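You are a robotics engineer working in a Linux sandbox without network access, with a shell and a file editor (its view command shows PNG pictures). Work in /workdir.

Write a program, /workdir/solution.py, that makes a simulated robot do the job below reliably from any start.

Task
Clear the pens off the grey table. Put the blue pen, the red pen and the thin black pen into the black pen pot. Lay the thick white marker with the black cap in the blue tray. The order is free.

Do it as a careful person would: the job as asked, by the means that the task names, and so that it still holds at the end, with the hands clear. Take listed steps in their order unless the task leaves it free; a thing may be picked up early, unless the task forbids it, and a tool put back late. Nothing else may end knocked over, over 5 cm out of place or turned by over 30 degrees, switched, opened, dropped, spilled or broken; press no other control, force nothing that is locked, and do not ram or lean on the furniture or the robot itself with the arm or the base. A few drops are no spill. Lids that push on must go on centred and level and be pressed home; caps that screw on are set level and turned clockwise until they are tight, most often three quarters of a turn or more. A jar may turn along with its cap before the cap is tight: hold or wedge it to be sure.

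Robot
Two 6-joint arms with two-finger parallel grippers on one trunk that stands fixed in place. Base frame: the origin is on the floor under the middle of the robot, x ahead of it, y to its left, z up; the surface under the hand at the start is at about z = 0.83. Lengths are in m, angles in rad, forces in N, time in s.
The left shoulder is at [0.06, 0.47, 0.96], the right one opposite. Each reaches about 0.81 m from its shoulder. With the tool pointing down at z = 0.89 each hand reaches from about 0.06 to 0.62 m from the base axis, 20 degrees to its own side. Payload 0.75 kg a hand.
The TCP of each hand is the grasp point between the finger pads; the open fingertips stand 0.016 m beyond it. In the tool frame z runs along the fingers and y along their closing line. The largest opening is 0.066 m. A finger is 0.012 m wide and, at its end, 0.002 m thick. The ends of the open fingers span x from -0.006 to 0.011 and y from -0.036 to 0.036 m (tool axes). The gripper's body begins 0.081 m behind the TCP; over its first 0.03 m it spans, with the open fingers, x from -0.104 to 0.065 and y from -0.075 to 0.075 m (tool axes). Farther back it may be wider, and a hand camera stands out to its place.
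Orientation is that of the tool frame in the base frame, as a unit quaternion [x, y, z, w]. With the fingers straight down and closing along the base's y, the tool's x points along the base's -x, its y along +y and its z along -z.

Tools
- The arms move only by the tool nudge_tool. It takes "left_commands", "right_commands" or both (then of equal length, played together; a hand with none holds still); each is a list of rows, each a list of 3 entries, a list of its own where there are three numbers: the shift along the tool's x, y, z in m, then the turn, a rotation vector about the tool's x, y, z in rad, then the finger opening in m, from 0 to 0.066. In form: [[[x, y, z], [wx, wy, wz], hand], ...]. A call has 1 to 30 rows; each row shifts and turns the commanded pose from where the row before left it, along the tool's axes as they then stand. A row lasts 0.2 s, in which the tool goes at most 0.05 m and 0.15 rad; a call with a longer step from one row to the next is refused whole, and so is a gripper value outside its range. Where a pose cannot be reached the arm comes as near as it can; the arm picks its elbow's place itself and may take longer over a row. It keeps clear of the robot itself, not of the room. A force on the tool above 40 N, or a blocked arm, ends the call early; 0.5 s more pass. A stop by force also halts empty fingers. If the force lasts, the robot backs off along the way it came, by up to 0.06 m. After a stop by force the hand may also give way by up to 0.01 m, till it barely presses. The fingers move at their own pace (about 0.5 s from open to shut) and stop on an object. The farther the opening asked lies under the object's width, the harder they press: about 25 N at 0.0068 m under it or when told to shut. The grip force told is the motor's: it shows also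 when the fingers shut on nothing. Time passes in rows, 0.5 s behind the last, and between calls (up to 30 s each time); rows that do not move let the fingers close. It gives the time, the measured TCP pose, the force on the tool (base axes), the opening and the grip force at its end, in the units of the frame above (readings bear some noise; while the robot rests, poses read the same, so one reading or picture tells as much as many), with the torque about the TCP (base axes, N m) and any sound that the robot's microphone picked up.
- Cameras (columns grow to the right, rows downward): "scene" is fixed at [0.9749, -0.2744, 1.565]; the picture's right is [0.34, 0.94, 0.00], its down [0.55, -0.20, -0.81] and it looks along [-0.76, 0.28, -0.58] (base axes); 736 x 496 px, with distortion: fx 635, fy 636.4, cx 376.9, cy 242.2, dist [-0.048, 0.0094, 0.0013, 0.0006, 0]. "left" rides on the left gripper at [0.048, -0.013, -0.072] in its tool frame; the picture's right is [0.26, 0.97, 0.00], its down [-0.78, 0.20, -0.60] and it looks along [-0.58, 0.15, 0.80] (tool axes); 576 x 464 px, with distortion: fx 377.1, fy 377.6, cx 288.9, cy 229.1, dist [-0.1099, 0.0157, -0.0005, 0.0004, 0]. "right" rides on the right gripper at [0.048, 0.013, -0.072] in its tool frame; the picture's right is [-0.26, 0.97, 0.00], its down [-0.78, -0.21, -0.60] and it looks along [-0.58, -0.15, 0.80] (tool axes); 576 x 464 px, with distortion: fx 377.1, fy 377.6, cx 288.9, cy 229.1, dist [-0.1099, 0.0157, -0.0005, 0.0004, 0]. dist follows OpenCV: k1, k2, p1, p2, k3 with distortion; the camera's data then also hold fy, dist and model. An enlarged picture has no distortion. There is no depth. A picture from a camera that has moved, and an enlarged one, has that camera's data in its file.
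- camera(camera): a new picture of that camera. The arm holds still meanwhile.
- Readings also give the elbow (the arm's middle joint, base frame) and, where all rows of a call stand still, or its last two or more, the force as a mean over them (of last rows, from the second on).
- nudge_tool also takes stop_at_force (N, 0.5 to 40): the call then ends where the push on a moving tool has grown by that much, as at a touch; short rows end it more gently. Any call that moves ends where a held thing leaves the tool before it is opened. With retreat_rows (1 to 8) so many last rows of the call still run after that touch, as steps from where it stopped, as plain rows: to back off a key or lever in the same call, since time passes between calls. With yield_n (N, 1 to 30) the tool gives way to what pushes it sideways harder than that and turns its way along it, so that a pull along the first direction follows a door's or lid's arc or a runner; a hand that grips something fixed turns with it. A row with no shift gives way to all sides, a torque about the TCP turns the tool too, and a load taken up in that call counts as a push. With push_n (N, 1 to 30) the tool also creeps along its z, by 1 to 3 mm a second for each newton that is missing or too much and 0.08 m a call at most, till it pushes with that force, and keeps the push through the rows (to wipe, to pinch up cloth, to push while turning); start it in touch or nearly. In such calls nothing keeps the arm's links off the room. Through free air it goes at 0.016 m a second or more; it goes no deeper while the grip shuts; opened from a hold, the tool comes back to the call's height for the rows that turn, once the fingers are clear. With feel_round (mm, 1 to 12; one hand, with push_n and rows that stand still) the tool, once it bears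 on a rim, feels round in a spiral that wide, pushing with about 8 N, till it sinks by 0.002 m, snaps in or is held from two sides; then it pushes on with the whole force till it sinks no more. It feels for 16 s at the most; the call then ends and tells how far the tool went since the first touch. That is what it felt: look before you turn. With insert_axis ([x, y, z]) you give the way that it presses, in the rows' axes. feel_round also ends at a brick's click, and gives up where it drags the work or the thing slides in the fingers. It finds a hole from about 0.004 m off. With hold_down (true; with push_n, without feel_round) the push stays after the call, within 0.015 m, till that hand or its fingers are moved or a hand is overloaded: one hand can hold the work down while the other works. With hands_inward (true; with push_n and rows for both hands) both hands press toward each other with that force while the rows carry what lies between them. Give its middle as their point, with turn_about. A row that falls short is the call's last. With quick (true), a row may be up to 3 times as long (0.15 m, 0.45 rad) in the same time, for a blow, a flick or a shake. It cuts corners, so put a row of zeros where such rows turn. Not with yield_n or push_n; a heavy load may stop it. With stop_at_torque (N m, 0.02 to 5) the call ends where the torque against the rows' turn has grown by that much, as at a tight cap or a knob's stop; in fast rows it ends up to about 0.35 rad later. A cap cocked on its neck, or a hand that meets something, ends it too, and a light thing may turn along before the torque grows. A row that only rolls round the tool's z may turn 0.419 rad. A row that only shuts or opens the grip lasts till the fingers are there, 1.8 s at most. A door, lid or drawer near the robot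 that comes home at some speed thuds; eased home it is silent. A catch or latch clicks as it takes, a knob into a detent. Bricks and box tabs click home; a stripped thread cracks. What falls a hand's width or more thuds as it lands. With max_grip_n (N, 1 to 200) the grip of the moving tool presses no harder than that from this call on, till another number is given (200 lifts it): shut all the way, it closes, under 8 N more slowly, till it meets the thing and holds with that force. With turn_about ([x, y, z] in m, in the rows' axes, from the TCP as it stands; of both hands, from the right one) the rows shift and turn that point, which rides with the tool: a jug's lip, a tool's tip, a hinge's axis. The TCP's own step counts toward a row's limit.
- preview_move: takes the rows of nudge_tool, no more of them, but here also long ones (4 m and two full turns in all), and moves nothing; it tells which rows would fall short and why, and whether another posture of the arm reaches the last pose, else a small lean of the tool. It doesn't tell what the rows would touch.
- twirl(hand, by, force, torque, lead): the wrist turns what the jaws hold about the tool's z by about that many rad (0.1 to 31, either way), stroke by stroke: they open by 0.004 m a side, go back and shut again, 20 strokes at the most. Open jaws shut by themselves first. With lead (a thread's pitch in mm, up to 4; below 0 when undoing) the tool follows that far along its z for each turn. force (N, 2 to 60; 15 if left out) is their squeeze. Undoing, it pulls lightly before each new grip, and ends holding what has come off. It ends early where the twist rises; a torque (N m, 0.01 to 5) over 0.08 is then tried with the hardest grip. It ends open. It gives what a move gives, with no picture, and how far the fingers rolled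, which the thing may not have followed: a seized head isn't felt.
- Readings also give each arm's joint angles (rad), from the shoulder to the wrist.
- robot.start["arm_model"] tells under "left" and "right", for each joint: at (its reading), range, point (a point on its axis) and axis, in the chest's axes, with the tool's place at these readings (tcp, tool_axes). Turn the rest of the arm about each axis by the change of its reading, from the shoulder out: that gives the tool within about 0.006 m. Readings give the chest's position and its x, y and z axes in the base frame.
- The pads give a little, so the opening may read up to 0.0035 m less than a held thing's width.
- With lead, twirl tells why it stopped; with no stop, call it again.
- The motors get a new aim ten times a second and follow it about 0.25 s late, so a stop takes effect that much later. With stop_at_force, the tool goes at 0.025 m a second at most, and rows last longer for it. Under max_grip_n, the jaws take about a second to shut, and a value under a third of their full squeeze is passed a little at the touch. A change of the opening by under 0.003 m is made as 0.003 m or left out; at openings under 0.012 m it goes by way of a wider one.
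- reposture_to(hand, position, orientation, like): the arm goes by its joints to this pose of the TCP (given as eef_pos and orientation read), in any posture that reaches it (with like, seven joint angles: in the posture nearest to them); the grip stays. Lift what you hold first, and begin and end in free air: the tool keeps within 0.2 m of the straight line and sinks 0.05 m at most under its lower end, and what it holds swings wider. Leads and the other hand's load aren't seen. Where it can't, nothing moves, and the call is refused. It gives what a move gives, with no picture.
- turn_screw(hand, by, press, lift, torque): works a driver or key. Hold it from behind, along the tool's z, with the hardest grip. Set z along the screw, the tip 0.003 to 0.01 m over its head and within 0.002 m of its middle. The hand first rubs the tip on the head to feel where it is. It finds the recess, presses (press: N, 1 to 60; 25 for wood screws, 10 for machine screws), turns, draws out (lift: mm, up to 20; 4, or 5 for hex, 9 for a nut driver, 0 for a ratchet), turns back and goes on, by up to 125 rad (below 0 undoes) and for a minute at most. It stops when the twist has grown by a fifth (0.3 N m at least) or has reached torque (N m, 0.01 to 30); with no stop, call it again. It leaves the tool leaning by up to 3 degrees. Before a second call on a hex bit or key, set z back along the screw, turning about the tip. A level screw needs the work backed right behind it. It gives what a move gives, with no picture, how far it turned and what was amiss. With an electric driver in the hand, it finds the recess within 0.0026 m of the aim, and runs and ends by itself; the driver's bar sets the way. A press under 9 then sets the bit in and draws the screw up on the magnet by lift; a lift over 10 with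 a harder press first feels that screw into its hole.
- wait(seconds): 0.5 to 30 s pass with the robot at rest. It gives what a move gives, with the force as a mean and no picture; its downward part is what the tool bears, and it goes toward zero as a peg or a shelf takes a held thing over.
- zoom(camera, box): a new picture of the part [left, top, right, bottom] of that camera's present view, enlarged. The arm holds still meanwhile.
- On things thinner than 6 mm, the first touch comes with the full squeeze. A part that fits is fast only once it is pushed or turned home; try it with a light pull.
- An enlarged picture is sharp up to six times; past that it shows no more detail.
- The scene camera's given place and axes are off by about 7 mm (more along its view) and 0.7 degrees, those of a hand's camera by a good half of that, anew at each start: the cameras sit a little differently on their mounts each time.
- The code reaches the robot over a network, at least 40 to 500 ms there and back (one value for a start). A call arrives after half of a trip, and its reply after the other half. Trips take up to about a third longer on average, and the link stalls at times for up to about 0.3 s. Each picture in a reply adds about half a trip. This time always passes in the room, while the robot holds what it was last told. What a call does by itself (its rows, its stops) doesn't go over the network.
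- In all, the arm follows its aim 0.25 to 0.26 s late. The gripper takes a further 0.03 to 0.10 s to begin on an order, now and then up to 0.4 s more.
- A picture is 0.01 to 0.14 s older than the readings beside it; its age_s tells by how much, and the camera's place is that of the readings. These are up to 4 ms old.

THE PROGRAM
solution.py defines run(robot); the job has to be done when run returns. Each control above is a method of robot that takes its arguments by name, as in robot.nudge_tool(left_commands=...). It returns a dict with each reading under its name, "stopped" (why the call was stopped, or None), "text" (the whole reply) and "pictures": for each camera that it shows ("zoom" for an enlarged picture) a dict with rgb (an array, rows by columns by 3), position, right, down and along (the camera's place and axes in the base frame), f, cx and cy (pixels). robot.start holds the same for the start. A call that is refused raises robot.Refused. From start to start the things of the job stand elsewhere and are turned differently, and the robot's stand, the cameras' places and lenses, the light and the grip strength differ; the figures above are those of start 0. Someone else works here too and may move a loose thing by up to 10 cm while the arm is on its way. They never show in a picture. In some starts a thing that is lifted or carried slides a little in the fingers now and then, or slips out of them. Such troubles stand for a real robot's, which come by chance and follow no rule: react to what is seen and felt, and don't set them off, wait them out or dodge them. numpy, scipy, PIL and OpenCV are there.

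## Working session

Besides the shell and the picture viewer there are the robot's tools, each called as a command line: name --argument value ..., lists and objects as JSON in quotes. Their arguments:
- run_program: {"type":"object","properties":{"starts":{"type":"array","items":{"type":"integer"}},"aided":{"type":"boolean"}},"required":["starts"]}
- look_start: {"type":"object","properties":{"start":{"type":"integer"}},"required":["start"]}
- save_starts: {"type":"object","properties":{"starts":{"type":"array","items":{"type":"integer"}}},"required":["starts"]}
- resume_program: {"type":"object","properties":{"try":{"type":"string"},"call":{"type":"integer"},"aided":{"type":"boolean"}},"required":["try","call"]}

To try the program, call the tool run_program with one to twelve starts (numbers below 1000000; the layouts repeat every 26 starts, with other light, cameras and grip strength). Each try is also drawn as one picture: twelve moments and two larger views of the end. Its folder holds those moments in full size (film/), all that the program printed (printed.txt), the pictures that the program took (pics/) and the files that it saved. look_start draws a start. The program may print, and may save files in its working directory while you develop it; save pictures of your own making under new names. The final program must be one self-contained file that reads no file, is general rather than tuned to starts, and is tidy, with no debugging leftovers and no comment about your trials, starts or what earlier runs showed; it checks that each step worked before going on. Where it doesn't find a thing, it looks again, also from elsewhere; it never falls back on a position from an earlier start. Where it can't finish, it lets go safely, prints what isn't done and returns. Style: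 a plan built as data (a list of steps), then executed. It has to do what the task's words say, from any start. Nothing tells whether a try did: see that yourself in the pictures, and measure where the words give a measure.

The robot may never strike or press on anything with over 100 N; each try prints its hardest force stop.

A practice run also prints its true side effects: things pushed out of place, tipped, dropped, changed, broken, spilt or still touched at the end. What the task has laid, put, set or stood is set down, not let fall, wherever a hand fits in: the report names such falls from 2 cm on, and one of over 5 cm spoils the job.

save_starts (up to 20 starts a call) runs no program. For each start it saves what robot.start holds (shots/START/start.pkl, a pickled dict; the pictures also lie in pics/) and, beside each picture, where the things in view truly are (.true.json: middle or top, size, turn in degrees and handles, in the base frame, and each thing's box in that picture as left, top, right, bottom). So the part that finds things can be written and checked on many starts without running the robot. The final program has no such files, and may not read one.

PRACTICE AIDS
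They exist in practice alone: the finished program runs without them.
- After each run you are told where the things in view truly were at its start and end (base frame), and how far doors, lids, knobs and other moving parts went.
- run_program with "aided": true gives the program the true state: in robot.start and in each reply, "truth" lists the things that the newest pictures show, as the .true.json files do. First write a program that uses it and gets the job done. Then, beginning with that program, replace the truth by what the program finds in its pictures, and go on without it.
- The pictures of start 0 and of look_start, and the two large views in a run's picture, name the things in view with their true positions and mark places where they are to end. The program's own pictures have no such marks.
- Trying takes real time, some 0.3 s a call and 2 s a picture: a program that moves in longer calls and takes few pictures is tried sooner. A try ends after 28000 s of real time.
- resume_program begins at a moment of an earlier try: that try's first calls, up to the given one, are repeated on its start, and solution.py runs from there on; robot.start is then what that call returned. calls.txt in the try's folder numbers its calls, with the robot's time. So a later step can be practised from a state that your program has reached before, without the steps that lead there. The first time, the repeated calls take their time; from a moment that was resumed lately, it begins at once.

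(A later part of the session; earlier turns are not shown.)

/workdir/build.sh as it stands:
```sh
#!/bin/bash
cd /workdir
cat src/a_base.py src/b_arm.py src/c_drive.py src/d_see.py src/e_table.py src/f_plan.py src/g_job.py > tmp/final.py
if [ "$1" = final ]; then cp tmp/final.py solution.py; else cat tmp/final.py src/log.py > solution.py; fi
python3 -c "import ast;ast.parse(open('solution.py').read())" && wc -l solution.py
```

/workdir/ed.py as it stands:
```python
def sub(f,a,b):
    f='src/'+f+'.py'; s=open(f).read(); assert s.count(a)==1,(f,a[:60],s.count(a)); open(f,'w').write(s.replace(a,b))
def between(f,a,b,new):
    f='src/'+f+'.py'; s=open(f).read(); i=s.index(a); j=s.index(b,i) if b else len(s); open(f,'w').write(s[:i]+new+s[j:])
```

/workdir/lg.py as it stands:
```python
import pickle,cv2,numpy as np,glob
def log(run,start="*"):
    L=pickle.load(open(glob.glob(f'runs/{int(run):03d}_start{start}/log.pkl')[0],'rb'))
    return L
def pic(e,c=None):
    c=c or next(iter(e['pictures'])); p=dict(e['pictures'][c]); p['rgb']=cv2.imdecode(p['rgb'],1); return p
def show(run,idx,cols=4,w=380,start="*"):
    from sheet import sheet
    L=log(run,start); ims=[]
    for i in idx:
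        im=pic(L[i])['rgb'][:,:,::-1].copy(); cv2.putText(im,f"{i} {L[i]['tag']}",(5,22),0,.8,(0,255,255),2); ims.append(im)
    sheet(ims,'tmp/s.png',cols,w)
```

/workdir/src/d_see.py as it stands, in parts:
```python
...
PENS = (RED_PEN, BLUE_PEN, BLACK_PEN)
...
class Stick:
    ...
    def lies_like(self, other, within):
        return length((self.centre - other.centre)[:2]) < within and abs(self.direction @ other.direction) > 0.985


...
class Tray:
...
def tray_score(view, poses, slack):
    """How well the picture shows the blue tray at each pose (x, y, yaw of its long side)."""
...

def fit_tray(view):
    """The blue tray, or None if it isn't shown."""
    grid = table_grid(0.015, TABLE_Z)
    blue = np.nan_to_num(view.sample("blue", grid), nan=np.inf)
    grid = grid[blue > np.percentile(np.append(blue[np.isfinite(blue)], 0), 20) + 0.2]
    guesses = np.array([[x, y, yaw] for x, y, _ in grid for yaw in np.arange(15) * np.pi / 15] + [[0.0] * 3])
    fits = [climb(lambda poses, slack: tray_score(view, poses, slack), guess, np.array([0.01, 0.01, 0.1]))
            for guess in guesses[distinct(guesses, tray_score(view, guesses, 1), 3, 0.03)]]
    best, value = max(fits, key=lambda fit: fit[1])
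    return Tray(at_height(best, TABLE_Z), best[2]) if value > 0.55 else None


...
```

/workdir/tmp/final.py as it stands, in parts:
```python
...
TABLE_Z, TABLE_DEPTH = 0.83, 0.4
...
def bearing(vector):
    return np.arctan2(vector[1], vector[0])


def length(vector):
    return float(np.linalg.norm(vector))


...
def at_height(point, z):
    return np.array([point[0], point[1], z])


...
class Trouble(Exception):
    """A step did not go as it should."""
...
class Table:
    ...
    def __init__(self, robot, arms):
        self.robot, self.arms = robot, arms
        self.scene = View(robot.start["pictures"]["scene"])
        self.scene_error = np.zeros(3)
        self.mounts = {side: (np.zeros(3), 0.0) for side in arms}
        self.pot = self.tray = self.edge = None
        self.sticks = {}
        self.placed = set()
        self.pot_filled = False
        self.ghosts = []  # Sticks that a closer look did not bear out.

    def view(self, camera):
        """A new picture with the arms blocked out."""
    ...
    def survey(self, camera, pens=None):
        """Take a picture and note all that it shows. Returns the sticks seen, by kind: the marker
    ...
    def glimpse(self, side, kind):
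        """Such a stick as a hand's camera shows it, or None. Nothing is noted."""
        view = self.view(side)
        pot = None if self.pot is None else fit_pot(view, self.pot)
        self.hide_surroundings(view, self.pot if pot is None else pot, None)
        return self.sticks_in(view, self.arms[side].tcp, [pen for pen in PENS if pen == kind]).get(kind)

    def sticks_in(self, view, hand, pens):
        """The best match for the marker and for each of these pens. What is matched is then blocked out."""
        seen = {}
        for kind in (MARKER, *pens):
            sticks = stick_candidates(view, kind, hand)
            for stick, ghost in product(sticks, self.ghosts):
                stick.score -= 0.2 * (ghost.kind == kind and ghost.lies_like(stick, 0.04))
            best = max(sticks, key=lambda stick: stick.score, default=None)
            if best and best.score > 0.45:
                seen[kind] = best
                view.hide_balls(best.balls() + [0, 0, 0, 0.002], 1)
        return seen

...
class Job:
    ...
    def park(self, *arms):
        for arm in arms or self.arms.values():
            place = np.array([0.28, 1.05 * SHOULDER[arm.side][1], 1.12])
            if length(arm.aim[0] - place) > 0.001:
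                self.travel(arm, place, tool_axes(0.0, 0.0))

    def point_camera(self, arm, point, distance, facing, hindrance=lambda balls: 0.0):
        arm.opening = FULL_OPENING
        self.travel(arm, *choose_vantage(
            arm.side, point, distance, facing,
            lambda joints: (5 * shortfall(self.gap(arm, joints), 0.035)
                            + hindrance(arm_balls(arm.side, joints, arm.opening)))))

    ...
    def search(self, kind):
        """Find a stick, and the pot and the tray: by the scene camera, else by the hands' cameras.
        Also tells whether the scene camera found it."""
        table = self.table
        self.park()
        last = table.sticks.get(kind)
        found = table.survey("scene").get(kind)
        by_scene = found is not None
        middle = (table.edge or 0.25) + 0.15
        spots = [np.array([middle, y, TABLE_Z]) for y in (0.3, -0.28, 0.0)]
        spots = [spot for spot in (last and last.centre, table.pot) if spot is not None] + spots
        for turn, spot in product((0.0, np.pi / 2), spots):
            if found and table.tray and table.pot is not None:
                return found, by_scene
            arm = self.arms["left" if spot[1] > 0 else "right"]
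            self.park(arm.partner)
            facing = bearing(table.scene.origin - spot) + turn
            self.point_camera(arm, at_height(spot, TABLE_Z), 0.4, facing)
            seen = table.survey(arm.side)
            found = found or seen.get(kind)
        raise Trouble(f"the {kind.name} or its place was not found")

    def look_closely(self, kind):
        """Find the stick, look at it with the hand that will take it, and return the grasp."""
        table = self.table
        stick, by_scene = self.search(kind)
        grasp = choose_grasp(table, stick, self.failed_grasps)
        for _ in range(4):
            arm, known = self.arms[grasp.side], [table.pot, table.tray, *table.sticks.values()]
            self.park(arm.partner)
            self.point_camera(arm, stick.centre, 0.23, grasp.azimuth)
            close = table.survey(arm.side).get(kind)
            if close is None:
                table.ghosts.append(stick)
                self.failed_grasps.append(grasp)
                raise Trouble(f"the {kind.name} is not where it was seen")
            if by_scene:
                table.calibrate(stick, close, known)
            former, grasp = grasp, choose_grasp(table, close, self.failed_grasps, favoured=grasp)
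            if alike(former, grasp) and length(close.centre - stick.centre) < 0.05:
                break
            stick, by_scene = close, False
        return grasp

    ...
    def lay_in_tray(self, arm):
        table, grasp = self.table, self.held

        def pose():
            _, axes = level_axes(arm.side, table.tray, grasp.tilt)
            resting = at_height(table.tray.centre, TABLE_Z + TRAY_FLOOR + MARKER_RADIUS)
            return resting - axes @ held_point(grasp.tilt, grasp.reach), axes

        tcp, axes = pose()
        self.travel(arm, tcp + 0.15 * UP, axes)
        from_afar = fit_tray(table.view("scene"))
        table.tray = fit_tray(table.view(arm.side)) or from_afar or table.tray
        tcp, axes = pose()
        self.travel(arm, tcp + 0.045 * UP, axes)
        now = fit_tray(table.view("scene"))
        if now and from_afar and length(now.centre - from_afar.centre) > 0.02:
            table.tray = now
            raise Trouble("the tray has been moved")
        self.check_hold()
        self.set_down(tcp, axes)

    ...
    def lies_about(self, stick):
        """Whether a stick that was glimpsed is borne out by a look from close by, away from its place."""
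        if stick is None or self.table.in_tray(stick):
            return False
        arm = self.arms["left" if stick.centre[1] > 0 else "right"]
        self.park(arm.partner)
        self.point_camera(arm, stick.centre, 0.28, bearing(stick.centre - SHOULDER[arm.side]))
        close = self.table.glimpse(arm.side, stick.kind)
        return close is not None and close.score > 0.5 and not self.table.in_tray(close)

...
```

```bash
cd /workdir && python3 - <<'E'
from ed import *
sub('d_see','''def fit_tray(view):
    """The blue tray, or None if it isn't shown."""''','''def fit_tray(view, former=None):
    """The blue tray, or None if it isn't shown. The former one stands if it matches nearly as well."""''')
sub('d_see','''    return Tray(at_height(best, TABLE_Z), best[2]) if value > 0.55 else None''','''    if former and tray_score(view, np.array([[*former.centre[:2], former.yaw]]), 0)[0] > value - 0.15:
        return former
    return Tray(at_height(best, TABLE_Z), best[2]) if value > 0.55 else None''')
sub('g_job','now = fit_tray(table.view("scene"))','now = fit_tray(table.view("scene"), former=from_afar)')
sub('e_table','''        return self.sticks_in(view, self.arms[side].tcp, [pen for pen in PENS if pen == kind]).get(kind)''','''        pens = [pen for pen in PENS if pen == kind or pen not in self.placed]
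        return self.sticks_in(view, self.arms[side].tcp, pens).get(kind)''')
sub('e_table','''                stick.score -= 0.2 * (ghost.kind == kind and ghost.lies_like(stick, 0.04))
''','''                if ghost.kind == kind and ghost.lies_like(stick, 0.04) and length(stick.centre - view.origin) > 0.33:
                    stick.score -= 0.15
''')
sub('e_table',"# Sticks that a closer look did not bear out.","# Sticks that a closer look did not bear out; from afar they count for less.")
between('g_job','        spots = [spot for spot in (last','    def look_closely','''        spots = [spot for spot in (last and last.centre, table.pot) if spot is not None] + spots
        looks = list(product((0.0, np.pi / 2), spots))
        while not (found and table.tray and table.pot is not None):
            if not looks:
                raise Trouble(f"the {kind.name} or its place was not found")
            turn, spot = looks.pop(0)
            arm = self.nearer_arm(spot)
            self.point_camera(arm, at_height(spot, TABLE_Z), 0.4, bearing(table.scene.origin - spot) + turn)
            seen = table.survey(arm.side)
            found = found or seen.get(kind)
        return found, by_scene

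''')
sub('g_job','''    def point_camera(''','''    def nearer_arm(self, point):
        """The arm on the point's side, with the other one out of its way."""
        arm = self.arms["left" if point[1] > 0 else "right"]
        self.park(arm.partner)
        return arm

    def point_camera(''')
sub('g_job','''        arm = self.arms["left" if stick.centre[1] > 0 else "right"]
        self.park(arm.partner)
''','''        arm = self.nearer_arm(stick.centre)
''')
E
./build.sh; grep -v "text:" runs/014_start32/trace.txt | grep -E -B7 -A6 "black pen is not where" | cut -c1-210;  grep -v "text:" runs/014_start30/trace.txt | grep -E -B7 "not between" | cut -c1-210
```

```text
1511 solution.py
[121 207.8] survey scene | mark [414, -454, 839] 109 0.75 | pot [392, -31, 827] tray [424, -448] edge 305
[123 214.5] survey right |  | pot [392, -31, 827] tray [424, -448] edge 305
[125 219.2] survey right |  | pot [385, -24, 820] tray [424, -448] edge 302
[128 229.5] survey left |  | pot [385, -24, 820] tray [424, -448] edge 302
[131 239.6] survey right | mark [397, -445, 837] 111 0.50 | red  [469, -227, 830] -29 0.78 | blac [612, -14, 824] 177 0.49 | pot [385, -24, 820] tray [406, -442] edge 302
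[131 239.6] choose_grasp left az 357 tilt 35 roll -10 reach 43 open 40
[134 251.7] survey left |  | pot [385, -24, 820] tray [406, -442] edge 302
[134 251.7] >>> Could not put the black pen into the pen pot: the black pen is not where it was seen.
[137 260.0] survey scene | mark [414, -454, 839] 109 0.75 | pot [392, -31, 828] tray [424, -448] edge 305
[137 260.0] lies_about mark [414, -454, 839] 109 0.75 False
[138 260.0] survey scene | mark [413, -454, 839] 110 0.75 | pot [392, -31, 828] tray [424, -448] edge 306
[140 271.9] survey right | red  [472, -227, 829] -30 0.77 | blac [631, 35, 790] -3 0.46 | pot [392, -31, 828] tray [409, -444] edge 306
[140 271.9] choose_grasp right az -30 tilt 25 roll 0 reach 43 open 40
[142 280.7] survey right | red  [486, -232, 841] -27 0.88 | pot [392, -31, 828] tray [409, -444] edge 306
[104 159.6] choose_grasp right az 352 tilt 35 roll 0 reach 43 open 40
[107 165.1] track blac [348, 47, 836] 173 0.73 moved [-12, 2, 5] reach 47 aside -1 below 31
[116 174.0] feel_down dz -2.5 lag 14.3 F [-2.4, 0.1, 14.1]
[123 179.7] track blac [346, 44, 831] 173 0.67 moved [-2, -3, -5] reach 39 aside -2 below 1
[124 181.3] set_fingers 0 -> 3.1 F [-3.3, -14.1, -0.4]
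[124 181.3] let_go at [303, 50, 844] [-3.3, -14.1, -0.4] pot [305, -88, 830]
[125 182.4] set_fingers 40 -> 40.0 F [-5.5, -19.2, 0.8]
[125 182.4] >>> Could not put the black pen into the pen pot: the black pen is not between the fingers.
```

run_program --starts '[27,1034,26,1038,1023,1047]' --aided true

```text
start 27: the program ran to its end; ended at 313 s after 244 calls; force stops 0; side effects: none; picture: runs/018_start27/film.png
truly, at the start (base frame, m): pen middle [0.347, 0.418, 0.835], turned 75.0 degrees; pen pot middle [0.26, 0.138, 0.878], turned 3.0 degrees; pen middle [0.421, 0.293, 0.835], turned 104.0 degrees; pen middle [0.375, -0.048, 0.835], turned 131.0 degrees; marker pen middle [0.223, -0.041, 0.839], turned -94.0 degrees; blue tray top [0.306, -0.305, 0.832], turned -85.0 degrees; blank pink-grip toothbrush middle [0.572, 0.171, 0.843], turned 0.0 degrees; blue tray middle [0.306, -0.305, 0.841], turned -85.0 degrees; blank orange-grip toothbrush middle [0.575, 0.133, 0.843], turned -1.0 degrees; blank green-grip toothbrush middle [0.577, 0.209, 0.843], turned 0.0 degrees; blank toothbrush middle [0.572, 0.247, 0.843], turned -1.0 degrees; grey tray middle [0.575, 0.19, 0.841], turned -90.0 degrees
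truly, at the end (base frame, m): pen middle [0.272, 0.132, 0.893], turned -156.0 degrees; pen pot middle [0.261, 0.138, 0.878], turned 3.0 degrees; pen middle [0.274, 0.148, 0.897], turned 21.0 degrees; pen middle [0.263, 0.156, 0.895], turned 23.0 degrees; marker pen middle [0.307, -0.31, 0.843], turned -173.0 degrees; blue tray top [0.305, -0.305, 0.832], turned -85.0 degrees; blue tray middle [0.305, -0.305, 0.841], turned -85.0 degrees; belt switch middle [0.54, -0.635, 0.9], turned to 0.0 degrees (shut 0.0, open 60.0); sponge middle [0.52, -0.44, 0.846]; hex key middle [0.525, -0.53, 0.832], turned -10.0 degrees; belt speed dial middle [0.54, -0.7, 0.9], turned to 0.0 degrees (shut 0.0, open 120.0)
truly, parts that move: belt switch turns from 0 (shut) to 60 (open) degrees: 0 at the start, 0 to 0 on the way, 0 at the end; belt speed dial turns from 0 (shut) to 120 (open) degrees: 0 at the start, 0 to 0 on the way, 0 at the end
Could not put the black pen into the pen pot: the black pen is not between the fingers.
Done.
calls 245 time 313.0

start 1034: the program ran to its end; ended at 418 s after 288 calls; force stops 0; side effects: none; picture: runs/018_start1034/film.png
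truly, at the start (base frame, m): pen middle [0.343, 0.372, 0.835], turned 50.0 degrees; pen pot middle [0.492, 0.065, 0.878], turned -146.0 degrees; pen middle [0.486, 0.319, 0.835], turned -85.0 degrees; pen middle [0.503, -0.082, 0.835], turned 177.0 degrees; marker pen middle [0.299, -0.043, 0.839], turned 169.0 degrees; blue tray top [0.393, -0.319, 0.832], turned 80.0 degrees; blue tray middle [0.393, -0.319, 0.841], turned 80.0 degrees; blank pink-grip toothbrush middle [0.622, 0.221, 0.843], turned 0.0 degrees; blank orange-grip toothbrush middle [0.625, 0.183, 0.843], turned -1.0 degrees; blank green-grip toothbrush middle [0.627, 0.259, 0.843], turned 0.0 degrees; grey tray middle [0.625, 0.24, 0.841], turned -90.0 degrees; blank toothbrush middle [0.622, 0.297, 0.843], turned -1.0 degrees
truly, at the end (base frame, m): pen middle [0.498, 0.056, 0.894], turned 60.0 degrees; pen pot middle [0.491, 0.069, 0.878], turned -142.0 degrees; pen middle [0.497, 0.07, 0.892], turned -171.0 degrees; pen middle [0.477, 0.072, 0.893], turned -143.0 degrees; marker pen middle [0.396, -0.31, 0.843], turned 170.0 degrees; blue tray top [0.392, -0.319, 0.832], turned 80.0 degrees; blue tray middle [0.392, -0.319, 0.841], turned 80.0 degrees; belt switch middle [0.59, -0.585, 0.9], turned to 0.0 degrees (shut 0.0, open 60.0); belt speed dial middle [0.59, -0.65, 0.9], turned to 0.0 degrees (shut 0.0, open 120.0); sponge middle [0.57, -0.39, 0.846]; hex key middle [0.575, -0.48, 0.832], turned -10.0 degrees; lamp switch middle [0.59, -0.715, 0.9], turned to 60.0 degrees (shut 0.0, open 60.0)
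truly, parts that move: belt switch turns from 0 (shut) to 60 (open) degrees: 0 at the start, 0 to 0 on the way, 0 at the end; belt speed dial turns from 0 (shut) to 120 (open) degrees: 0 at the start, 0 to 0 on the way, 0 at the end; lamp switch turns from 0 (shut) to 60 (open) degrees: 60 at the start, 60 to 60 on the way, 60 at the end; belt stop button slides from 0 (shut) to 7 (open) mm: 0 at the start, 0 to 0 on the way, 0 at the end
Could not put the black pen into the pen pot: the black pen is not between the fingers.
Could not put the black pen into the pen pot: the black pen is not between the fingers.
Done.
calls 289 time 417.4

start 26: the program ran to its end; ended at 401 s after 236 calls; force stops 0; side effects: none; picture: runs/018_start26/film.png
truly, at the start (base frame, m): pen middle [0.224, 0.343, 0.835], turned -75.0 degrees; pen pot middle [0.263, 0.16, 0.878], turned 178.0 degrees; pen middle [0.42, 0.293, 0.835], turned 95.0 degrees; pen middle [0.394, -0.003, 0.835], turned 26.0 degrees; marker pen middle [0.371, -0.1, 0.839], turned 25.0 degrees; blue tray top [0.312, -0.311, 0.832], turned 163.0 degrees; blue tray middle [0.312, -0.311, 0.841], turned 163.0 degrees; blank pink-grip toothbrush middle [0.572, 0.171, 0.843], turned 0.0 degrees; blank toothbrush middle [0.572, 0.247, 0.843], turned -1.0 degrees; blank green-grip toothbrush middle [0.577, 0.209, 0.843], turned 0.0 degrees; grey tray middle [0.575, 0.19, 0.841], turned -90.0 degrees; blank orange-grip toothbrush middle [0.575, 0.133, 0.843], turned -1.0 degrees
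truly, at the end (base frame, m): pen middle [0.258, 0.171, 0.894], turned 162.0 degrees; pen pot middle [0.262, 0.16, 0.878], turned 177.0 degrees; pen middle [0.272, 0.154, 0.893], turned 11.0 degrees; pen middle [0.263, 0.161, 0.896], turned 175.0 degrees; marker pen middle [0.303, -0.304, 0.843], turned 75.0 degrees; blue tray top [0.312, -0.311, 0.832], turned 163.0 degrees; blue tray middle [0.312, -0.311, 0.841], turned 163.0 degrees; belt switch middle [0.54, -0.635, 0.9], turned to 0.0 degrees (shut 0.0, open 60.0); sponge middle [0.52, -0.44, 0.846]; hex key middle [0.525, -0.53, 0.832], turned -10.0 degrees
truly, parts that move: belt switch turns from 0 (shut) to 60 (open) degrees: 0 at the start, 0 to 0 on the way, 0 at the end; belt speed dial turns from 0 (shut) to 120 (open) degrees: 0 at the start, 0 to 0 on the way, 0 at the end
Could not lay the marker in the blue tray: the marker is no longer in front of the fingers.
Beginning again with the blue pen: the pen has swung round between the fingers.
Beginning again with the blue pen: the pen has swung round between the fingers.
Done.
calls 237 time 398.6

start 1038: the program ran to its end; ended at 363 s after 252 calls; force stops 0; side effects: none; picture: runs/018_start1038/film.png
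truly, at the start (base frame, m): pen middle [0.292, 0.333, 0.835], turned -69.0 degrees; pen pot middle [0.398, 0.029, 0.878], turned 18.0 degrees; pen middle [0.302, 0.14, 0.835], turned 156.0 degrees; pen middle [0.503, -0.145, 0.835], turned 6.0 degrees; marker pen middle [0.29, 0.013, 0.839], turned -102.0 degrees; blue tray top [0.352, -0.332, 0.832], turned -66.0 degrees; blue tray middle [0.352, -0.332, 0.841], turned -66.0 degrees; blank pink-grip toothbrush middle [0.622, 0.121, 0.843], turned 0.0 degrees; blank orange-grip toothbrush middle [0.625, 0.083, 0.843], turned -1.0 degrees
truly, at the end (base frame, m): pen middle [0.422, 0.021, 0.902], turned -19.0 degrees; pen pot middle [0.398, 0.028, 0.878], turned 18.0 degrees; pen middle [0.402, 0.017, 0.893], turned -20.0 degrees; pen middle [0.389, 0.027, 0.893], turned 51.0 degrees; marker pen middle [0.354, -0.337, 0.844], turned -152.0 degrees; blue tray top [0.351, -0.333, 0.832], turned -66.0 degrees; blue tray middle [0.351, -0.333, 0.841], turned -66.0 degrees; sponge middle [0.57, -0.49, 0.846]; hex key middle [0.575, -0.58, 0.832], turned -10.0 degrees
truly, parts that move: belt switch turns from 0 (shut) to 60 (open) degrees: 0 at the start, 0 to 0 on the way, 0 at the end; belt speed dial turns from 0 (shut) to 120 (open) degrees: 0 at the start, 0 to 0 on the way, 0 at the end
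Could not lay the marker in the blue tray: the marker is no longer in front of the fingers.
Done.
calls 253 time 361.2

start 1023: the program ran to its end; ended at 291 s after 211 calls; force stops 0; side effects: none; picture: runs/018_start1023/film.png
truly, at the start (base frame, m): pen middle [0.269, 0.102, 0.835], turned 157.0 degrees; pen pot middle [0.397, 0.113, 0.878], turned 94.0 degrees; pen middle [0.383, 0.275, 0.835], turned -85.0 degrees; pen middle [0.395, -0.163, 0.835], turned -66.0 degrees; marker pen middle [0.287, -0.188, 0.839], turned -113.0 degrees; blue tray top [0.302, -0.407, 0.832], turned -8.0 degrees; blue tray middle [0.302, -0.407, 0.841], turned -8.0 degrees; blank pink-grip toothbrush middle [0.572, 0.071, 0.843], turned 0.0 degrees; blank toothbrush middle [0.572, 0.147, 0.843], turned -1.0 degrees; blank green-grip toothbrush middle [0.577, 0.109, 0.843], turned 0.0 degrees; blank orange-grip toothbrush middle [0.575, 0.033, 0.843], turned -1.0 degrees; grey tray middle [0.575, 0.09, 0.841], turned -90.0 degrees
truly, at the end (base frame, m): pen middle [0.402, 0.125, 0.894], turned 27.0 degrees; pen pot middle [0.4, 0.113, 0.878], turned 94.0 degrees; pen middle [0.404, 0.114, 0.894], turned -142.0 degrees; pen middle [0.415, 0.109, 0.893], turned -139.0 degrees; marker pen middle [0.285, -0.405, 0.843], turned -99.0 degrees; blue tray top [0.302, -0.407, 0.832], turned -8.0 degrees; blue tray middle [0.302, -0.407, 0.841], turned -8.0 degrees; sponge middle [0.52, -0.54, 0.846]; hex key middle [0.525, -0.63, 0.832], turned -10.0 degrees; belt switch middle [0.54, -0.735, 0.9], turned to 0.0 degrees (shut 0.0, open 60.0)
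truly, parts that move: belt switch turns from 0 (shut) to 60 (open) degrees: 0 at the start, 0 to 0 on the way, 0 at the end
Done.
calls 212 time 290.6

start 1047: the program ran to its end; ended at 317 s after 236 calls; force stops 0; side effects: none; picture: runs/018_start1047/film.png
truly, at the start (base frame, m): pen middle [0.47, 0.277, 0.835], turned -79.0 degrees; pen pot middle [0.344, 0.158, 0.878], turned 72.0 degrees; pen middle [0.37, 0.401, 0.835], turned 44.0 degrees; pen middle [0.536, 0.012, 0.835], turned -40.0 degrees; marker pen middle [0.296, -0.048, 0.839], turned 32.0 degrees; blue tray top [0.499, -0.195, 0.832], turned 97.0 degrees; blue tray middle [0.499, -0.195, 0.841], turned 97.0 degrees; blank pink-grip toothbrush middle [0.622, 0.221, 0.843], turned 0.0 degrees; blank orange-grip toothbrush middle [0.625, 0.183, 0.843], turned -1.0 degrees; blank green-grip toothbrush middle [0.627, 0.259, 0.843], turned 0.0 degrees; grey tray middle [0.625, 0.24, 0.841], turned -90.0 degrees; blank toothbrush middle [0.622, 0.297, 0.843], turned -1.0 degrees
truly, at the end (base frame, m): pen middle [0.352, 0.164, 0.892], turned 171.0 degrees; pen pot middle [0.344, 0.158, 0.878], turned 72.0 degrees; pen middle [0.346, 0.157, 0.895], turned -180.0 degrees; pen middle [0.35, 0.147, 0.893], turned 179.0 degrees; marker pen middle [0.495, -0.201, 0.844], turned 13.0 degrees; blue tray top [0.499, -0.195, 0.832], turned 96.0 degrees; belt switch middle [0.59, -0.585, 0.9], turned to 0.0 degrees (shut 0.0, open 60.0); belt speed dial middle [0.59, -0.65, 0.9], turned to 0.0 degrees (shut 0.0, open 120.0); sponge middle [0.57, -0.39, 0.846]; hex key middle [0.575, -0.48, 0.832], turned -10.0 degrees
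truly, parts that move: belt switch turns from 0 (shut) to 60 (open) degrees: 0 at the start, 0 to 0 on the way, 0 at the end; belt speed dial turns from 0 (shut) to 120 (open) degrees: 0 at the start, 0 to 0 on the way, 0 at the end
Could not lay the marker in the blue tray: the marker is no longer in front of the fingers.
Done.
calls 237 time 315.3
```

```bash
cd /workdir && for s in 27 1034; do grep -v "text:" runs/018_start$s/trace.txt | grep -E -B7 "not between" | grep -vE "let_go|set_fingers 40|calibrate" | cut -c1-170; done; grep -v "text:" runs/018_start26/trace.txt | grep -E "fit_hanging|locate|swung" | head -12 | cut -c1-150; python3 pv.py 18 | grep -A3 "s26"; cat tl.py
```

```text
[112 147.1] choose_grasp left az 283 tilt 35 roll 0 reach 43 open 40
[115 152.9] track blac [403, 314, 839] 103 0.54 moved [-1, 1, -2] reach 58 aside -3 below 31
[122 158.7] feel_down dz -2.8 lag 8.5 F [-2.1, 5.7, 17.5]
[126 161.0] track blac [405, 316, 836] 103 0.47 moved [2, 2, -3] reach 40 aside 2 below 0
[127 162.2] set_fingers 0 -> 0.0 F [2.5, -0.1, -1.4]
[128 163.2] >>> Could not put the black pen into the pen pot: the black pen is not between the fingers.
[185 277.7] choose_grasp left az 274 tilt 35 roll 0 reach 43 open 40
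[188 282.3] track blac [480, 342, 835] 94 0.66 moved [-11, 7, 6] reach 52 aside -10 below 24
[198 290.6] feel_down dz -6.9 lag 9.7 F [-2.9, 3.6, 12.7]
[203 293.8] track blac [480, 338, 832] 93 0.64 moved [0, -4, -3] reach 46 aside 1 below -3
[204 295.1] set_fingers 0 -> 3.0 F [-2.3, 0.5, -0.4]
[205 296.1] >>> Could not put the black pen into the pen pot: the black pen is not between the fingers.
--
[213 316.0] choose_grasp left az 97 tilt 25 roll 0 reach 43 open 40
[216 320.6] track blac [485, 322, 837] -84 0.74 moved [-2, -2, -3] reach 58 aside 1 below 24
[222 325.7] feel_down dz 7.6 lag -2.9 F [15.2, -10.9, 5.5]
[224 326.5] track blac [484, 321, 837] -84 0.72 moved [0, -1, 0] reach 40 aside 3 below 8
[225 327.8] set_fingers 0 -> 0.0 F [8.4, -4.6, 1.7]
[226 328.8] >>> Could not put the black pen into the pen pot: the black pen is not between the fingers.
[ 38  81.9] fit_hanging_pen tip [375, 189, 1096] swing 91 match 0.95
[ 38  81.9] fit_hanging_pen tip [385, 195, 1070] swing 92 match 1.02
[ 38  81.9] >>> Beginning again with the blue pen: the pen has swung round between the fingers.
[ 47 101.1] fit_hanging_pen tip [290, 185, 975] swing 16 match 1.07
[ 47 101.1] fit_hanging_pen tip [282, 172, 960] swing 3 match 1.01
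[ 47 101.1] >>> Beginning again with the blue pen: the pen has swung round between the fingers.
[ 57 119.1] fit_hanging_pen tip [240, 157, 969] swing -8 match 0.97
[ 57 119.1] fit_hanging_pen tip [249, 163, 970] swing -4 match 0.94
[ 57 119.1] locate_tip 2 sightings, expected [252, 167, 972] off [-12, -1, -11]
[110 208.5] fit_hanging_pen tip [263, 157, 972] swing -1 match 1.00
[110 208.5] fit_hanging_pen tip [265, 147, 978] swing 3 match 1.02
[110 208.5] locate_tip 2 sightings, expected [266, 158, 976] off [-2, -9, -3]
# timeline of a slice of a log: tl.py RUN START from to
import sys,numpy as np
from lg import log
L=log(sys.argv[1],sys.argv[2]); a,b=int(sys.argv[3]),int(sys.argv[4])
mm=lambda x:np.round(np.array(x)*1000).astype(int).tolist()
for i in range(a,min(b+1,len(L))):
    e=L[i]; s=e['state']; h=sys.argv[5] if len(sys.argv)>5 else min(('left','right'),key=lambda h:s[h+'_eef_pos'][2])
    t=''
    if e['pictures'] and e['truth']: t=' '.join('%s%s%.0f'%(x['name'][:5],mm(x['centre']),x.get('yaw',0) or 0) for x in e['truth'] if x['name'] in('pen','pen pot','marker pen') and 'centre' in x)
    print(i,'%.1f'%s['time_s'],e['name'][:5],e['kw'].get('camera',''),'/'.join(e['tag'].split('/')[-2:]),h[0],mm(s[h+'_eef_pos']),'w%.1f'%(s[h+'_width']*1000),'F',[round(f) for f in s[h+'_wrist_force']],t)
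```

```bash
cd /workdir; ls; wc -l src/*.py solution.py; cat build.sh
```

```text
be.py
bf.py
bf2.py
bf3.py
bp.py
bs.py
build.sh
ce.py
ck.py
dev.py
e1.py
e2.py
ed.py
eg.py
feas.py
gh.py
h2.py
h3.py
h4.py
hc.py
ht.py
hv.py
ins.py
kin.py
lg.py
mk.py
mk2.py
mont.py
mv.py
ortho.py
pics
pv.py
rp.py
runs
sheet.py
shots
solution.py
src
start0
t1.py
t2.py
te.py
tl.py
tmp
touch.py
vc.py
vf.py
vh.py
vt.py
vz.py
    67 src/a_base.py
    90 src/b_arm.py
   150 src/c_drive.py
   455 src/d_see.py
   156 src/e_table.py
   130 src/f_plan.py
   404 src/g_job.py
    59 src/log.py
   112 src/x_aided.py
  1511 solution.py
  3134 total
#!/bin/bash
cd /workdir
cat src/a_base.py src/b_arm.py src/c_drive.py src/d_see.py src/e_table.py src/f_plan.py src/g_job.py > tmp/final.py
if [ "$1" = final ]; then cp tmp/final.py solution.py; else cat tmp/final.py src/log.py > solution.py; fi
python3 -c "import ast;ast.parse(open('solution.py').read())" && wc -l solution.py
```

```bash
cd /workdir; cat src/a_base.py src/b_arm.py src/c_drive.py
```

```text
"""Put the three pens into the pen pot and lay the marker in the blue tray.

Things are found by fitting their known shapes to the pictures: first in the scene camera's, then
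from close by in a hand camera's. Heights are settled by touch. A pen is taken near one end with
slanted fingers, turned upright and stood in the pot while the other hand's camera watches.
"""
from dataclasses import dataclass
from itertools import product
from typing import Callable

import cv2
import numpy as np
from scipy.spatial.transform import Rotation

# ---------------------------------------------------------------- dimensions (m) and small helpers

TABLE_Z, TABLE_DEPTH = 0.83, 0.4
POT_RADIUS, POT_HEIGHT, POT_FLOOR = 0.039, 0.095, 0.003
TRAY_LENGTH, TRAY_WIDTH, TRAY_HEIGHT, TRAY_FLOOR = 0.215, 0.17, 0.022, 0.002
PEN_LENGTH, PEN_RADIUS = 0.142, 0.005
MARKER_LENGTH, MARKER_RADIUS = 0.135, 0.009
FULL_OPENING = 0.066
UP = np.array([0.0, 0.0, 1.0])
DEGREE = np.pi / 180


def spin(vector):
    return cv2.Rodrigues(np.asarray(vector, float))[0]


def spin_of(matrix):
    return Rotation.from_matrix(matrix).as_rotvec()


def heading(angles):
    """The level unit vector of each angle."""
    return np.stack([np.cos(angles), np.sin(angles), np.zeros_like(angles)], -1)


def circle(count):
    return heading(np.arange(count) * 2 * np.pi / count)


def bearing(vector):
    return np.arctan2(vector[1], vector[0])


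def length(vector):
    return float(np.linalg.norm(vector))


def unit(vectors):
    return vectors / np.linalg.norm(vectors, axis=-1, keepdims=True)


def at_height(point, z):
    return np.array([point[0], point[1], z])


def shortfall(value, wanted):
    """A cost that is 0 from the wanted value up and 1 at nothing."""
    return max(0.0, 1 - value / wanted) ** 2


class Trouble(Exception):
    """A step did not go as it should."""


# ---------------------------------------------------------------- arm geometry

SHOULDER = {"left": np.array([0.06, 0.47, 0.96]), "right": np.array([0.06, -0.47, 0.96])}
UPPER_ARM, FOREARM, HAND = np.array([0.06, 0.0, 0.3]), 0.3, 0.2
LONGEST_REACH = 0.596
WRIST_TO_TOOL = np.array([[0.0, 0.0, 1.0], [0.0, 1.0, 0.0], [-1.0, 0.0, 0.0]])
# Waist, shoulder, elbow, forearm roll, wrist bend and hand roll. The wrist stays bent to
# one side, so that no path between two postures crosses its singularity.
JOINT_LOW = np.array([-2.0, -1.7, 0.1, -2.6, 0.3, -2.92])
JOINT_HIGH = np.array([2.0, 1.17, 2.95, 2.6, 2.1, 2.92])
# Balls (x, y, z, radius) in the tool frame; a finger's y counts from its pad.
FINGER_BALLS = np.array([[0.002, 0.001, 0.009, 0.007], [0.002, 0.008, -0.015, 0.014],
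                         [0.0, 0.018, -0.048, 0.024], [0.0, 0.018, -0.075, 0.025]])
BODY_BALLS = np.array([[0.0, -0.055, -0.1, 0.025], [0.0, 0.0, -0.1, 0.03], [0.0, 0.055, -0.1, 0.025],
                       [0.048, 0.0, -0.088, 0.024], [-0.045, 0.0, -0.108, 0.03],
                       [-0.08, 0.0, -0.108, 0.032], [0.0, 0.0, -0.15, 0.04], [0.0, 0.0, -0.2, 0.045]])


def tool_axes(azimuth, tilt):
    """The tool with its camera facing the azimuth and its fingers tilted from down toward it."""
    return spin(UP * azimuth) @ spin([0, -tilt, 0]) @ np.diag([-1.0, 1.0, -1.0])


def forward(side, joints):
    """TCP, tool axes and elbow of a posture."""
    waist, shoulder, elbow, roll, bend, twist = joints
    plane = spin(UP * waist)
    elbow_at = SHOULDER[side] + plane @ spin([0, shoulder, 0]) @ UPPER_ARM
    forearm = plane @ spin([0, shoulder + elbow - np.pi / 2, 0])
    axes = forearm @ spin([roll, 0, 0]) @ spin([0, bend, 0]) @ spin([twist, 0, 0]) @ WRIST_TO_TOOL
    return elbow_at + FOREARM * forearm[:, 0] + HAND * axes[:, 2], axes, elbow_at


def inverse(side, tcp, axes, slack=0.0):
    """The posture for a pose, or None if it lies beyond the limits."""
    wrist = tcp - HAND * axes[:, 2] - SHOULDER[side]
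    span, upper = length(wrist), length(UPPER_ARM)
    if not 0.12 < span <= LONGEST_REACH + min(slack, 0.009):
        return None
    rise = np.arcsin(wrist[2] / span)
    at_shoulder = np.arccos((upper ** 2 + span ** 2 - FOREARM ** 2) / (2 * upper * span))
    at_wrist = np.arccos((FOREARM ** 2 + span ** 2 - upper ** 2) / (2 * FOREARM * span))
    shoulder = np.arctan2(UPPER_ARM[2], UPPER_ARM[0]) - rise - at_shoulder
    pitch = at_wrist - rise
    rest = (spin(UP * bearing(wrist)) @ spin([0, pitch, 0])).T @ axes @ WRIST_TO_TOOL.T
    joints = np.array([bearing(wrist), shoulder, pitch - shoulder + np.pi / 2,
                       np.arctan2(rest[1, 0], -rest[2, 0]), np.arccos(np.clip(rest[0, 0], -1, 1)),
                       np.arctan2(rest[0, 1], rest[0, 2])])
    inside = (joints >= JOINT_LOW - slack) & (joints <= JOINT_HIGH + slack)
    return joints if inside.all() else None


def strain(side, tcp, axes):
    """How near a pose is to the arm's limits: 0 at ease, infinite out of reach."""
    joints = inverse(side, tcp, axes)
    if joints is None:
        return np.inf
    spare = np.minimum(joints - JOINT_LOW, JOINT_HIGH - joints)[3:]
    reach = LONGEST_REACH - length(tcp - HAND * axes[:, 2] - SHOULDER[side])
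    return sum(shortfall(angle, 0.35) for angle in spare) + shortfall(reach, 0.05) + 2 * shortfall(reach, 0.018)


def hand_balls(tcp, axes, opening, load=None):
    """Balls that cover the hand, with those of what it holds."""
    fingers = FINGER_BALLS + [0, opening / 2, 0, 0]
    balls = np.vstack([fingers, fingers * [1, -1, 1, 1], BODY_BALLS] + ([] if load is None else [load]))
    return np.column_stack([tcp + balls[:, :3] @ axes.T, balls[:, 3]])


def arm_balls(side, joints, opening, load=None):
    """The hand's balls, followed by ten for the upper arm and the forearm."""
    tcp, axes, elbow = forward(side, joints)
    wrist = tcp - HAND * axes[:, 2]
    links = [[*(a + (b - a) * share), 0.045] for a, b in ((SHOULDER[side], elbow), (elbow, wrist))
             for share in (0.2, 0.4, 0.6, 0.8, 1.0)]
    return np.vstack([hand_balls(tcp, axes, opening, load), links])


def gap_to_cylinder(balls, centre, radius, top):
    across = np.linalg.norm(balls[:, :2] - centre[:2], axis=1) - radius
    above = balls[:, 2] - top
    outside = np.hypot(np.maximum(across, 0), np.maximum(above, 0))
    return np.min(outside + np.minimum(np.maximum(across, above), 0) - balls[:, 3])


def gap_between(balls, others):
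    apart = np.linalg.norm(balls[:, None, :3] - others[None, :, :3], axis=2)
    return np.min(apart - balls[:, None, 3] - others[None, :, 3])


# ---------------------------------------------------------------- moving an arm

class Arm:
    """One arm: its readings, the pose it was last told, and moves made of rows."""

    def __init__(self, robot, side):
        self.robot, self.side = robot, side
        self.opening = FULL_OPENING
        self.load = None  # Balls in the tool frame that cover what it holds.
        self.partner = None
        self.read(robot.start)
        self.aim = (self.tcp, self.axes)

    def read(self, reply):
        self.tcp = np.array(reply[f"{self.side}_eef_pos"], float)
        self.axes = Rotation.from_quat(reply[f"{self.side}_orientation"]).as_matrix()
        self.width = reply[f"{self.side}_width"]
        self.push = reply[f"{self.side}_wrist_force"][2]  # Upward, with the joints' friction in it.
        mirror = -1 if self.side == "left" else 1
        angles = np.delete(np.array(reply[f"{self.side}_joint angles"], float), 2)
        self.joints = angles * [mirror, 1, 1, mirror, 1, mirror]

    def balls(self):
        return arm_balls(self.side, self.joints, self.opening, self.load)

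    def posture(self):
        """The joint angles of the pose it was last told."""
        joints = inverse(self.side, *self.aim, slack=0.25)
        return self.joints if joints is None else joints

    def follow(self, poses):
        """Play one row for each pose. Raises Trouble if the arm is stopped on the way."""
        for first in range(0, len(poses), 30):
            rows, (tcp, axes) = [], self.aim
            for next_tcp, next_axes in poses[first:first + 30]:
                rows.append([(axes.T @ (next_tcp - tcp)).tolist(),
                             spin_of(axes.T @ next_axes).tolist(), self.opening])
                tcp, axes = next_tcp, next_axes
            reply = self.robot.nudge_tool(**{f"{self.side}_commands": rows})
            self.read(reply)
            self.partner.read(reply)
            halted = reply["stopped"] or ("out of reach" if "out of reach" in reply["text"] else None)
            self.aim = (self.tcp, self.axes) if halted else (tcp, axes)
            if halted:
                raise Trouble(f"the {self.side} arm was halted: {halted}")

    def line(self, tcp, axes=None, step=0.025):
        """Go straight to a pose."""
        from_tcp, from_axes = self.aim
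        turn = np.zeros(3) if axes is None else spin_of(from_axes.T @ axes)
        count = int(max(length(tcp - from_tcp) / step, length(turn) / (4 * step))) + 1
        self.follow([(from_tcp + (tcp - from_tcp) * share, from_axes @ spin(turn * share))
                     for share in np.arange(1, count + 1) / count])

    def shift(self, vector, step=0.025):
        self.line(self.aim[0] + vector, step=step)

    def home_in(self, tcp, step=0.025):
        """Shift by what the TCP lacks of this place, so that the sag of the soft joints is made up."""
        self.shift(tcp - self.tcp, step)

    def swing(self, postures):
        """Go through finely spaced postures in rows of a moderate length."""
        poses = [forward(self.side, joints)[:2] for joints in postures]
        kept = []
        for pose, coming in zip(poses, poses[1:]):
            tcp, axes = kept[-1] if kept else self.aim
            if length(coming[0] - tcp) > 0.032 or length(spin_of(axes.T @ coming[1])) > 0.125:
                kept.append(pose)
        self.follow(kept + poses[-1:])

    def rise(self, height):
        """Go straight up as far as the joints allow, and the rest of the height as they can."""
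        (tcp, axes), postures = self.aim, [self.posture()]
        for risen in np.arange(0.005, height + 0.005, 0.005):
            joints = inverse(self.side, tcp + risen * UP, axes, slack=0.06)
            if joints is None:
                postures += spaced([postures[-1], raised(postures[-1], height - risen)], 0.025)
                break
            postures.append(joints)
        self.swing(postures)

    def feel_down(self, expected, margin=0.012):
        """Step down until the hand bears on something, within a margin of the TCP's expected height."""
        free, stalls = max(self.push, 4.0), 0
        while self.tcp[2] > expected - margin:
            before = self.tcp[2]
            self.shift(-0.003 * UP)
            sunk = before - self.tcp[2]
            stalls = stalls + 1 if sunk < 0.0005 else 0
            if stalls > 3 or sunk < 0.002 and self.push > free + 4.5:
                break
            if sunk > 0.002:
                free = max(self.push, 4.0)
        if self.tcp[2] > expected + margin:
            raise Trouble("something is in the way under the hand")

    def ease_off(self, clearance=None):
        """After a touch, draw up until the hand no longer presses, or has risen by a clearance."""
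        touched = self.tcp[2]
        for _ in range(10):
            self.shift(0.003 * UP)
            if self.tcp[2] - touched > (clearance or 0.0005) or not clearance and self.push < 1.0:
                break

    def set_fingers(self, opening):
        self.opening = opening
        self.follow([self.aim])


def raised(joints, rise):
    """The posture with the wrist higher, drawn in as far as the reach demands."""
    tcp, axes, _ = forward("left", joints)
    wrist = tcp - HAND * axes[:, 2] - SHOULDER["left"]
    height, upper = min(wrist[2] + rise, 0.45), length(UPPER_ARM)
    span = min(np.hypot(length(wrist[:2]), height), LONGEST_REACH - 0.01)
    slope = np.arcsin(height / span)
    shoulder = (np.arctan2(UPPER_ARM[2], UPPER_ARM[0]) - slope
                - np.arccos((upper ** 2 + span ** 2 - FOREARM ** 2) / (2 * upper * span)))
    pitch = np.arccos((FOREARM ** 2 + span ** 2 - upper ** 2) / (2 * FOREARM * span)) - slope
    return np.r_[joints[0], shoulder, max(pitch - shoulder + np.pi / 2, JOINT_LOW[2]), joints[3:]]


def spaced(stops, spacing):
    path = [stops[0]]
    for a, b in zip(stops, stops[1:]):
        count = int(np.abs(b - a).sum() / spacing) + 1
        path += [a + (b - a) * share for share in np.arange(1, count + 1) / count]
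    return path


def route(start, goal, gap, wanted=0.035):
    """Postures from start to goal by the lowest way that keeps the wanted gap to all things."""
    wanted = min(wanted, gap(start) - 0.004, gap(goal) - 0.004)
    ways = [[start, goal]]
    for rise in (0.04, 0.08, 0.12, 0.18, 0.25):
        high_start, high_goal = raised(start, rise), raised(goal, rise)
        ways += [[start, raised((start + goal) / 2, rise), goal], [start, high_start, high_goal, goal],
                 [start, high_start, np.r_[high_start[:3], goal[3:]], high_goal, goal],
                 [start, high_start, np.r_[high_goal[:3], start[3:]], high_goal, goal]]
    gaps = []
    for stops in ways:
        gaps.append(min(gap(joints) for joints in spaced(stops, 0.15)))
        if gaps[-1] >= wanted:
            break
    if max(gaps) < min(wanted, 0.005):
        raise Trouble("there is no clear way for the arm")
    return spaced(ways[int(np.argmax(gaps))], 0.025)
```

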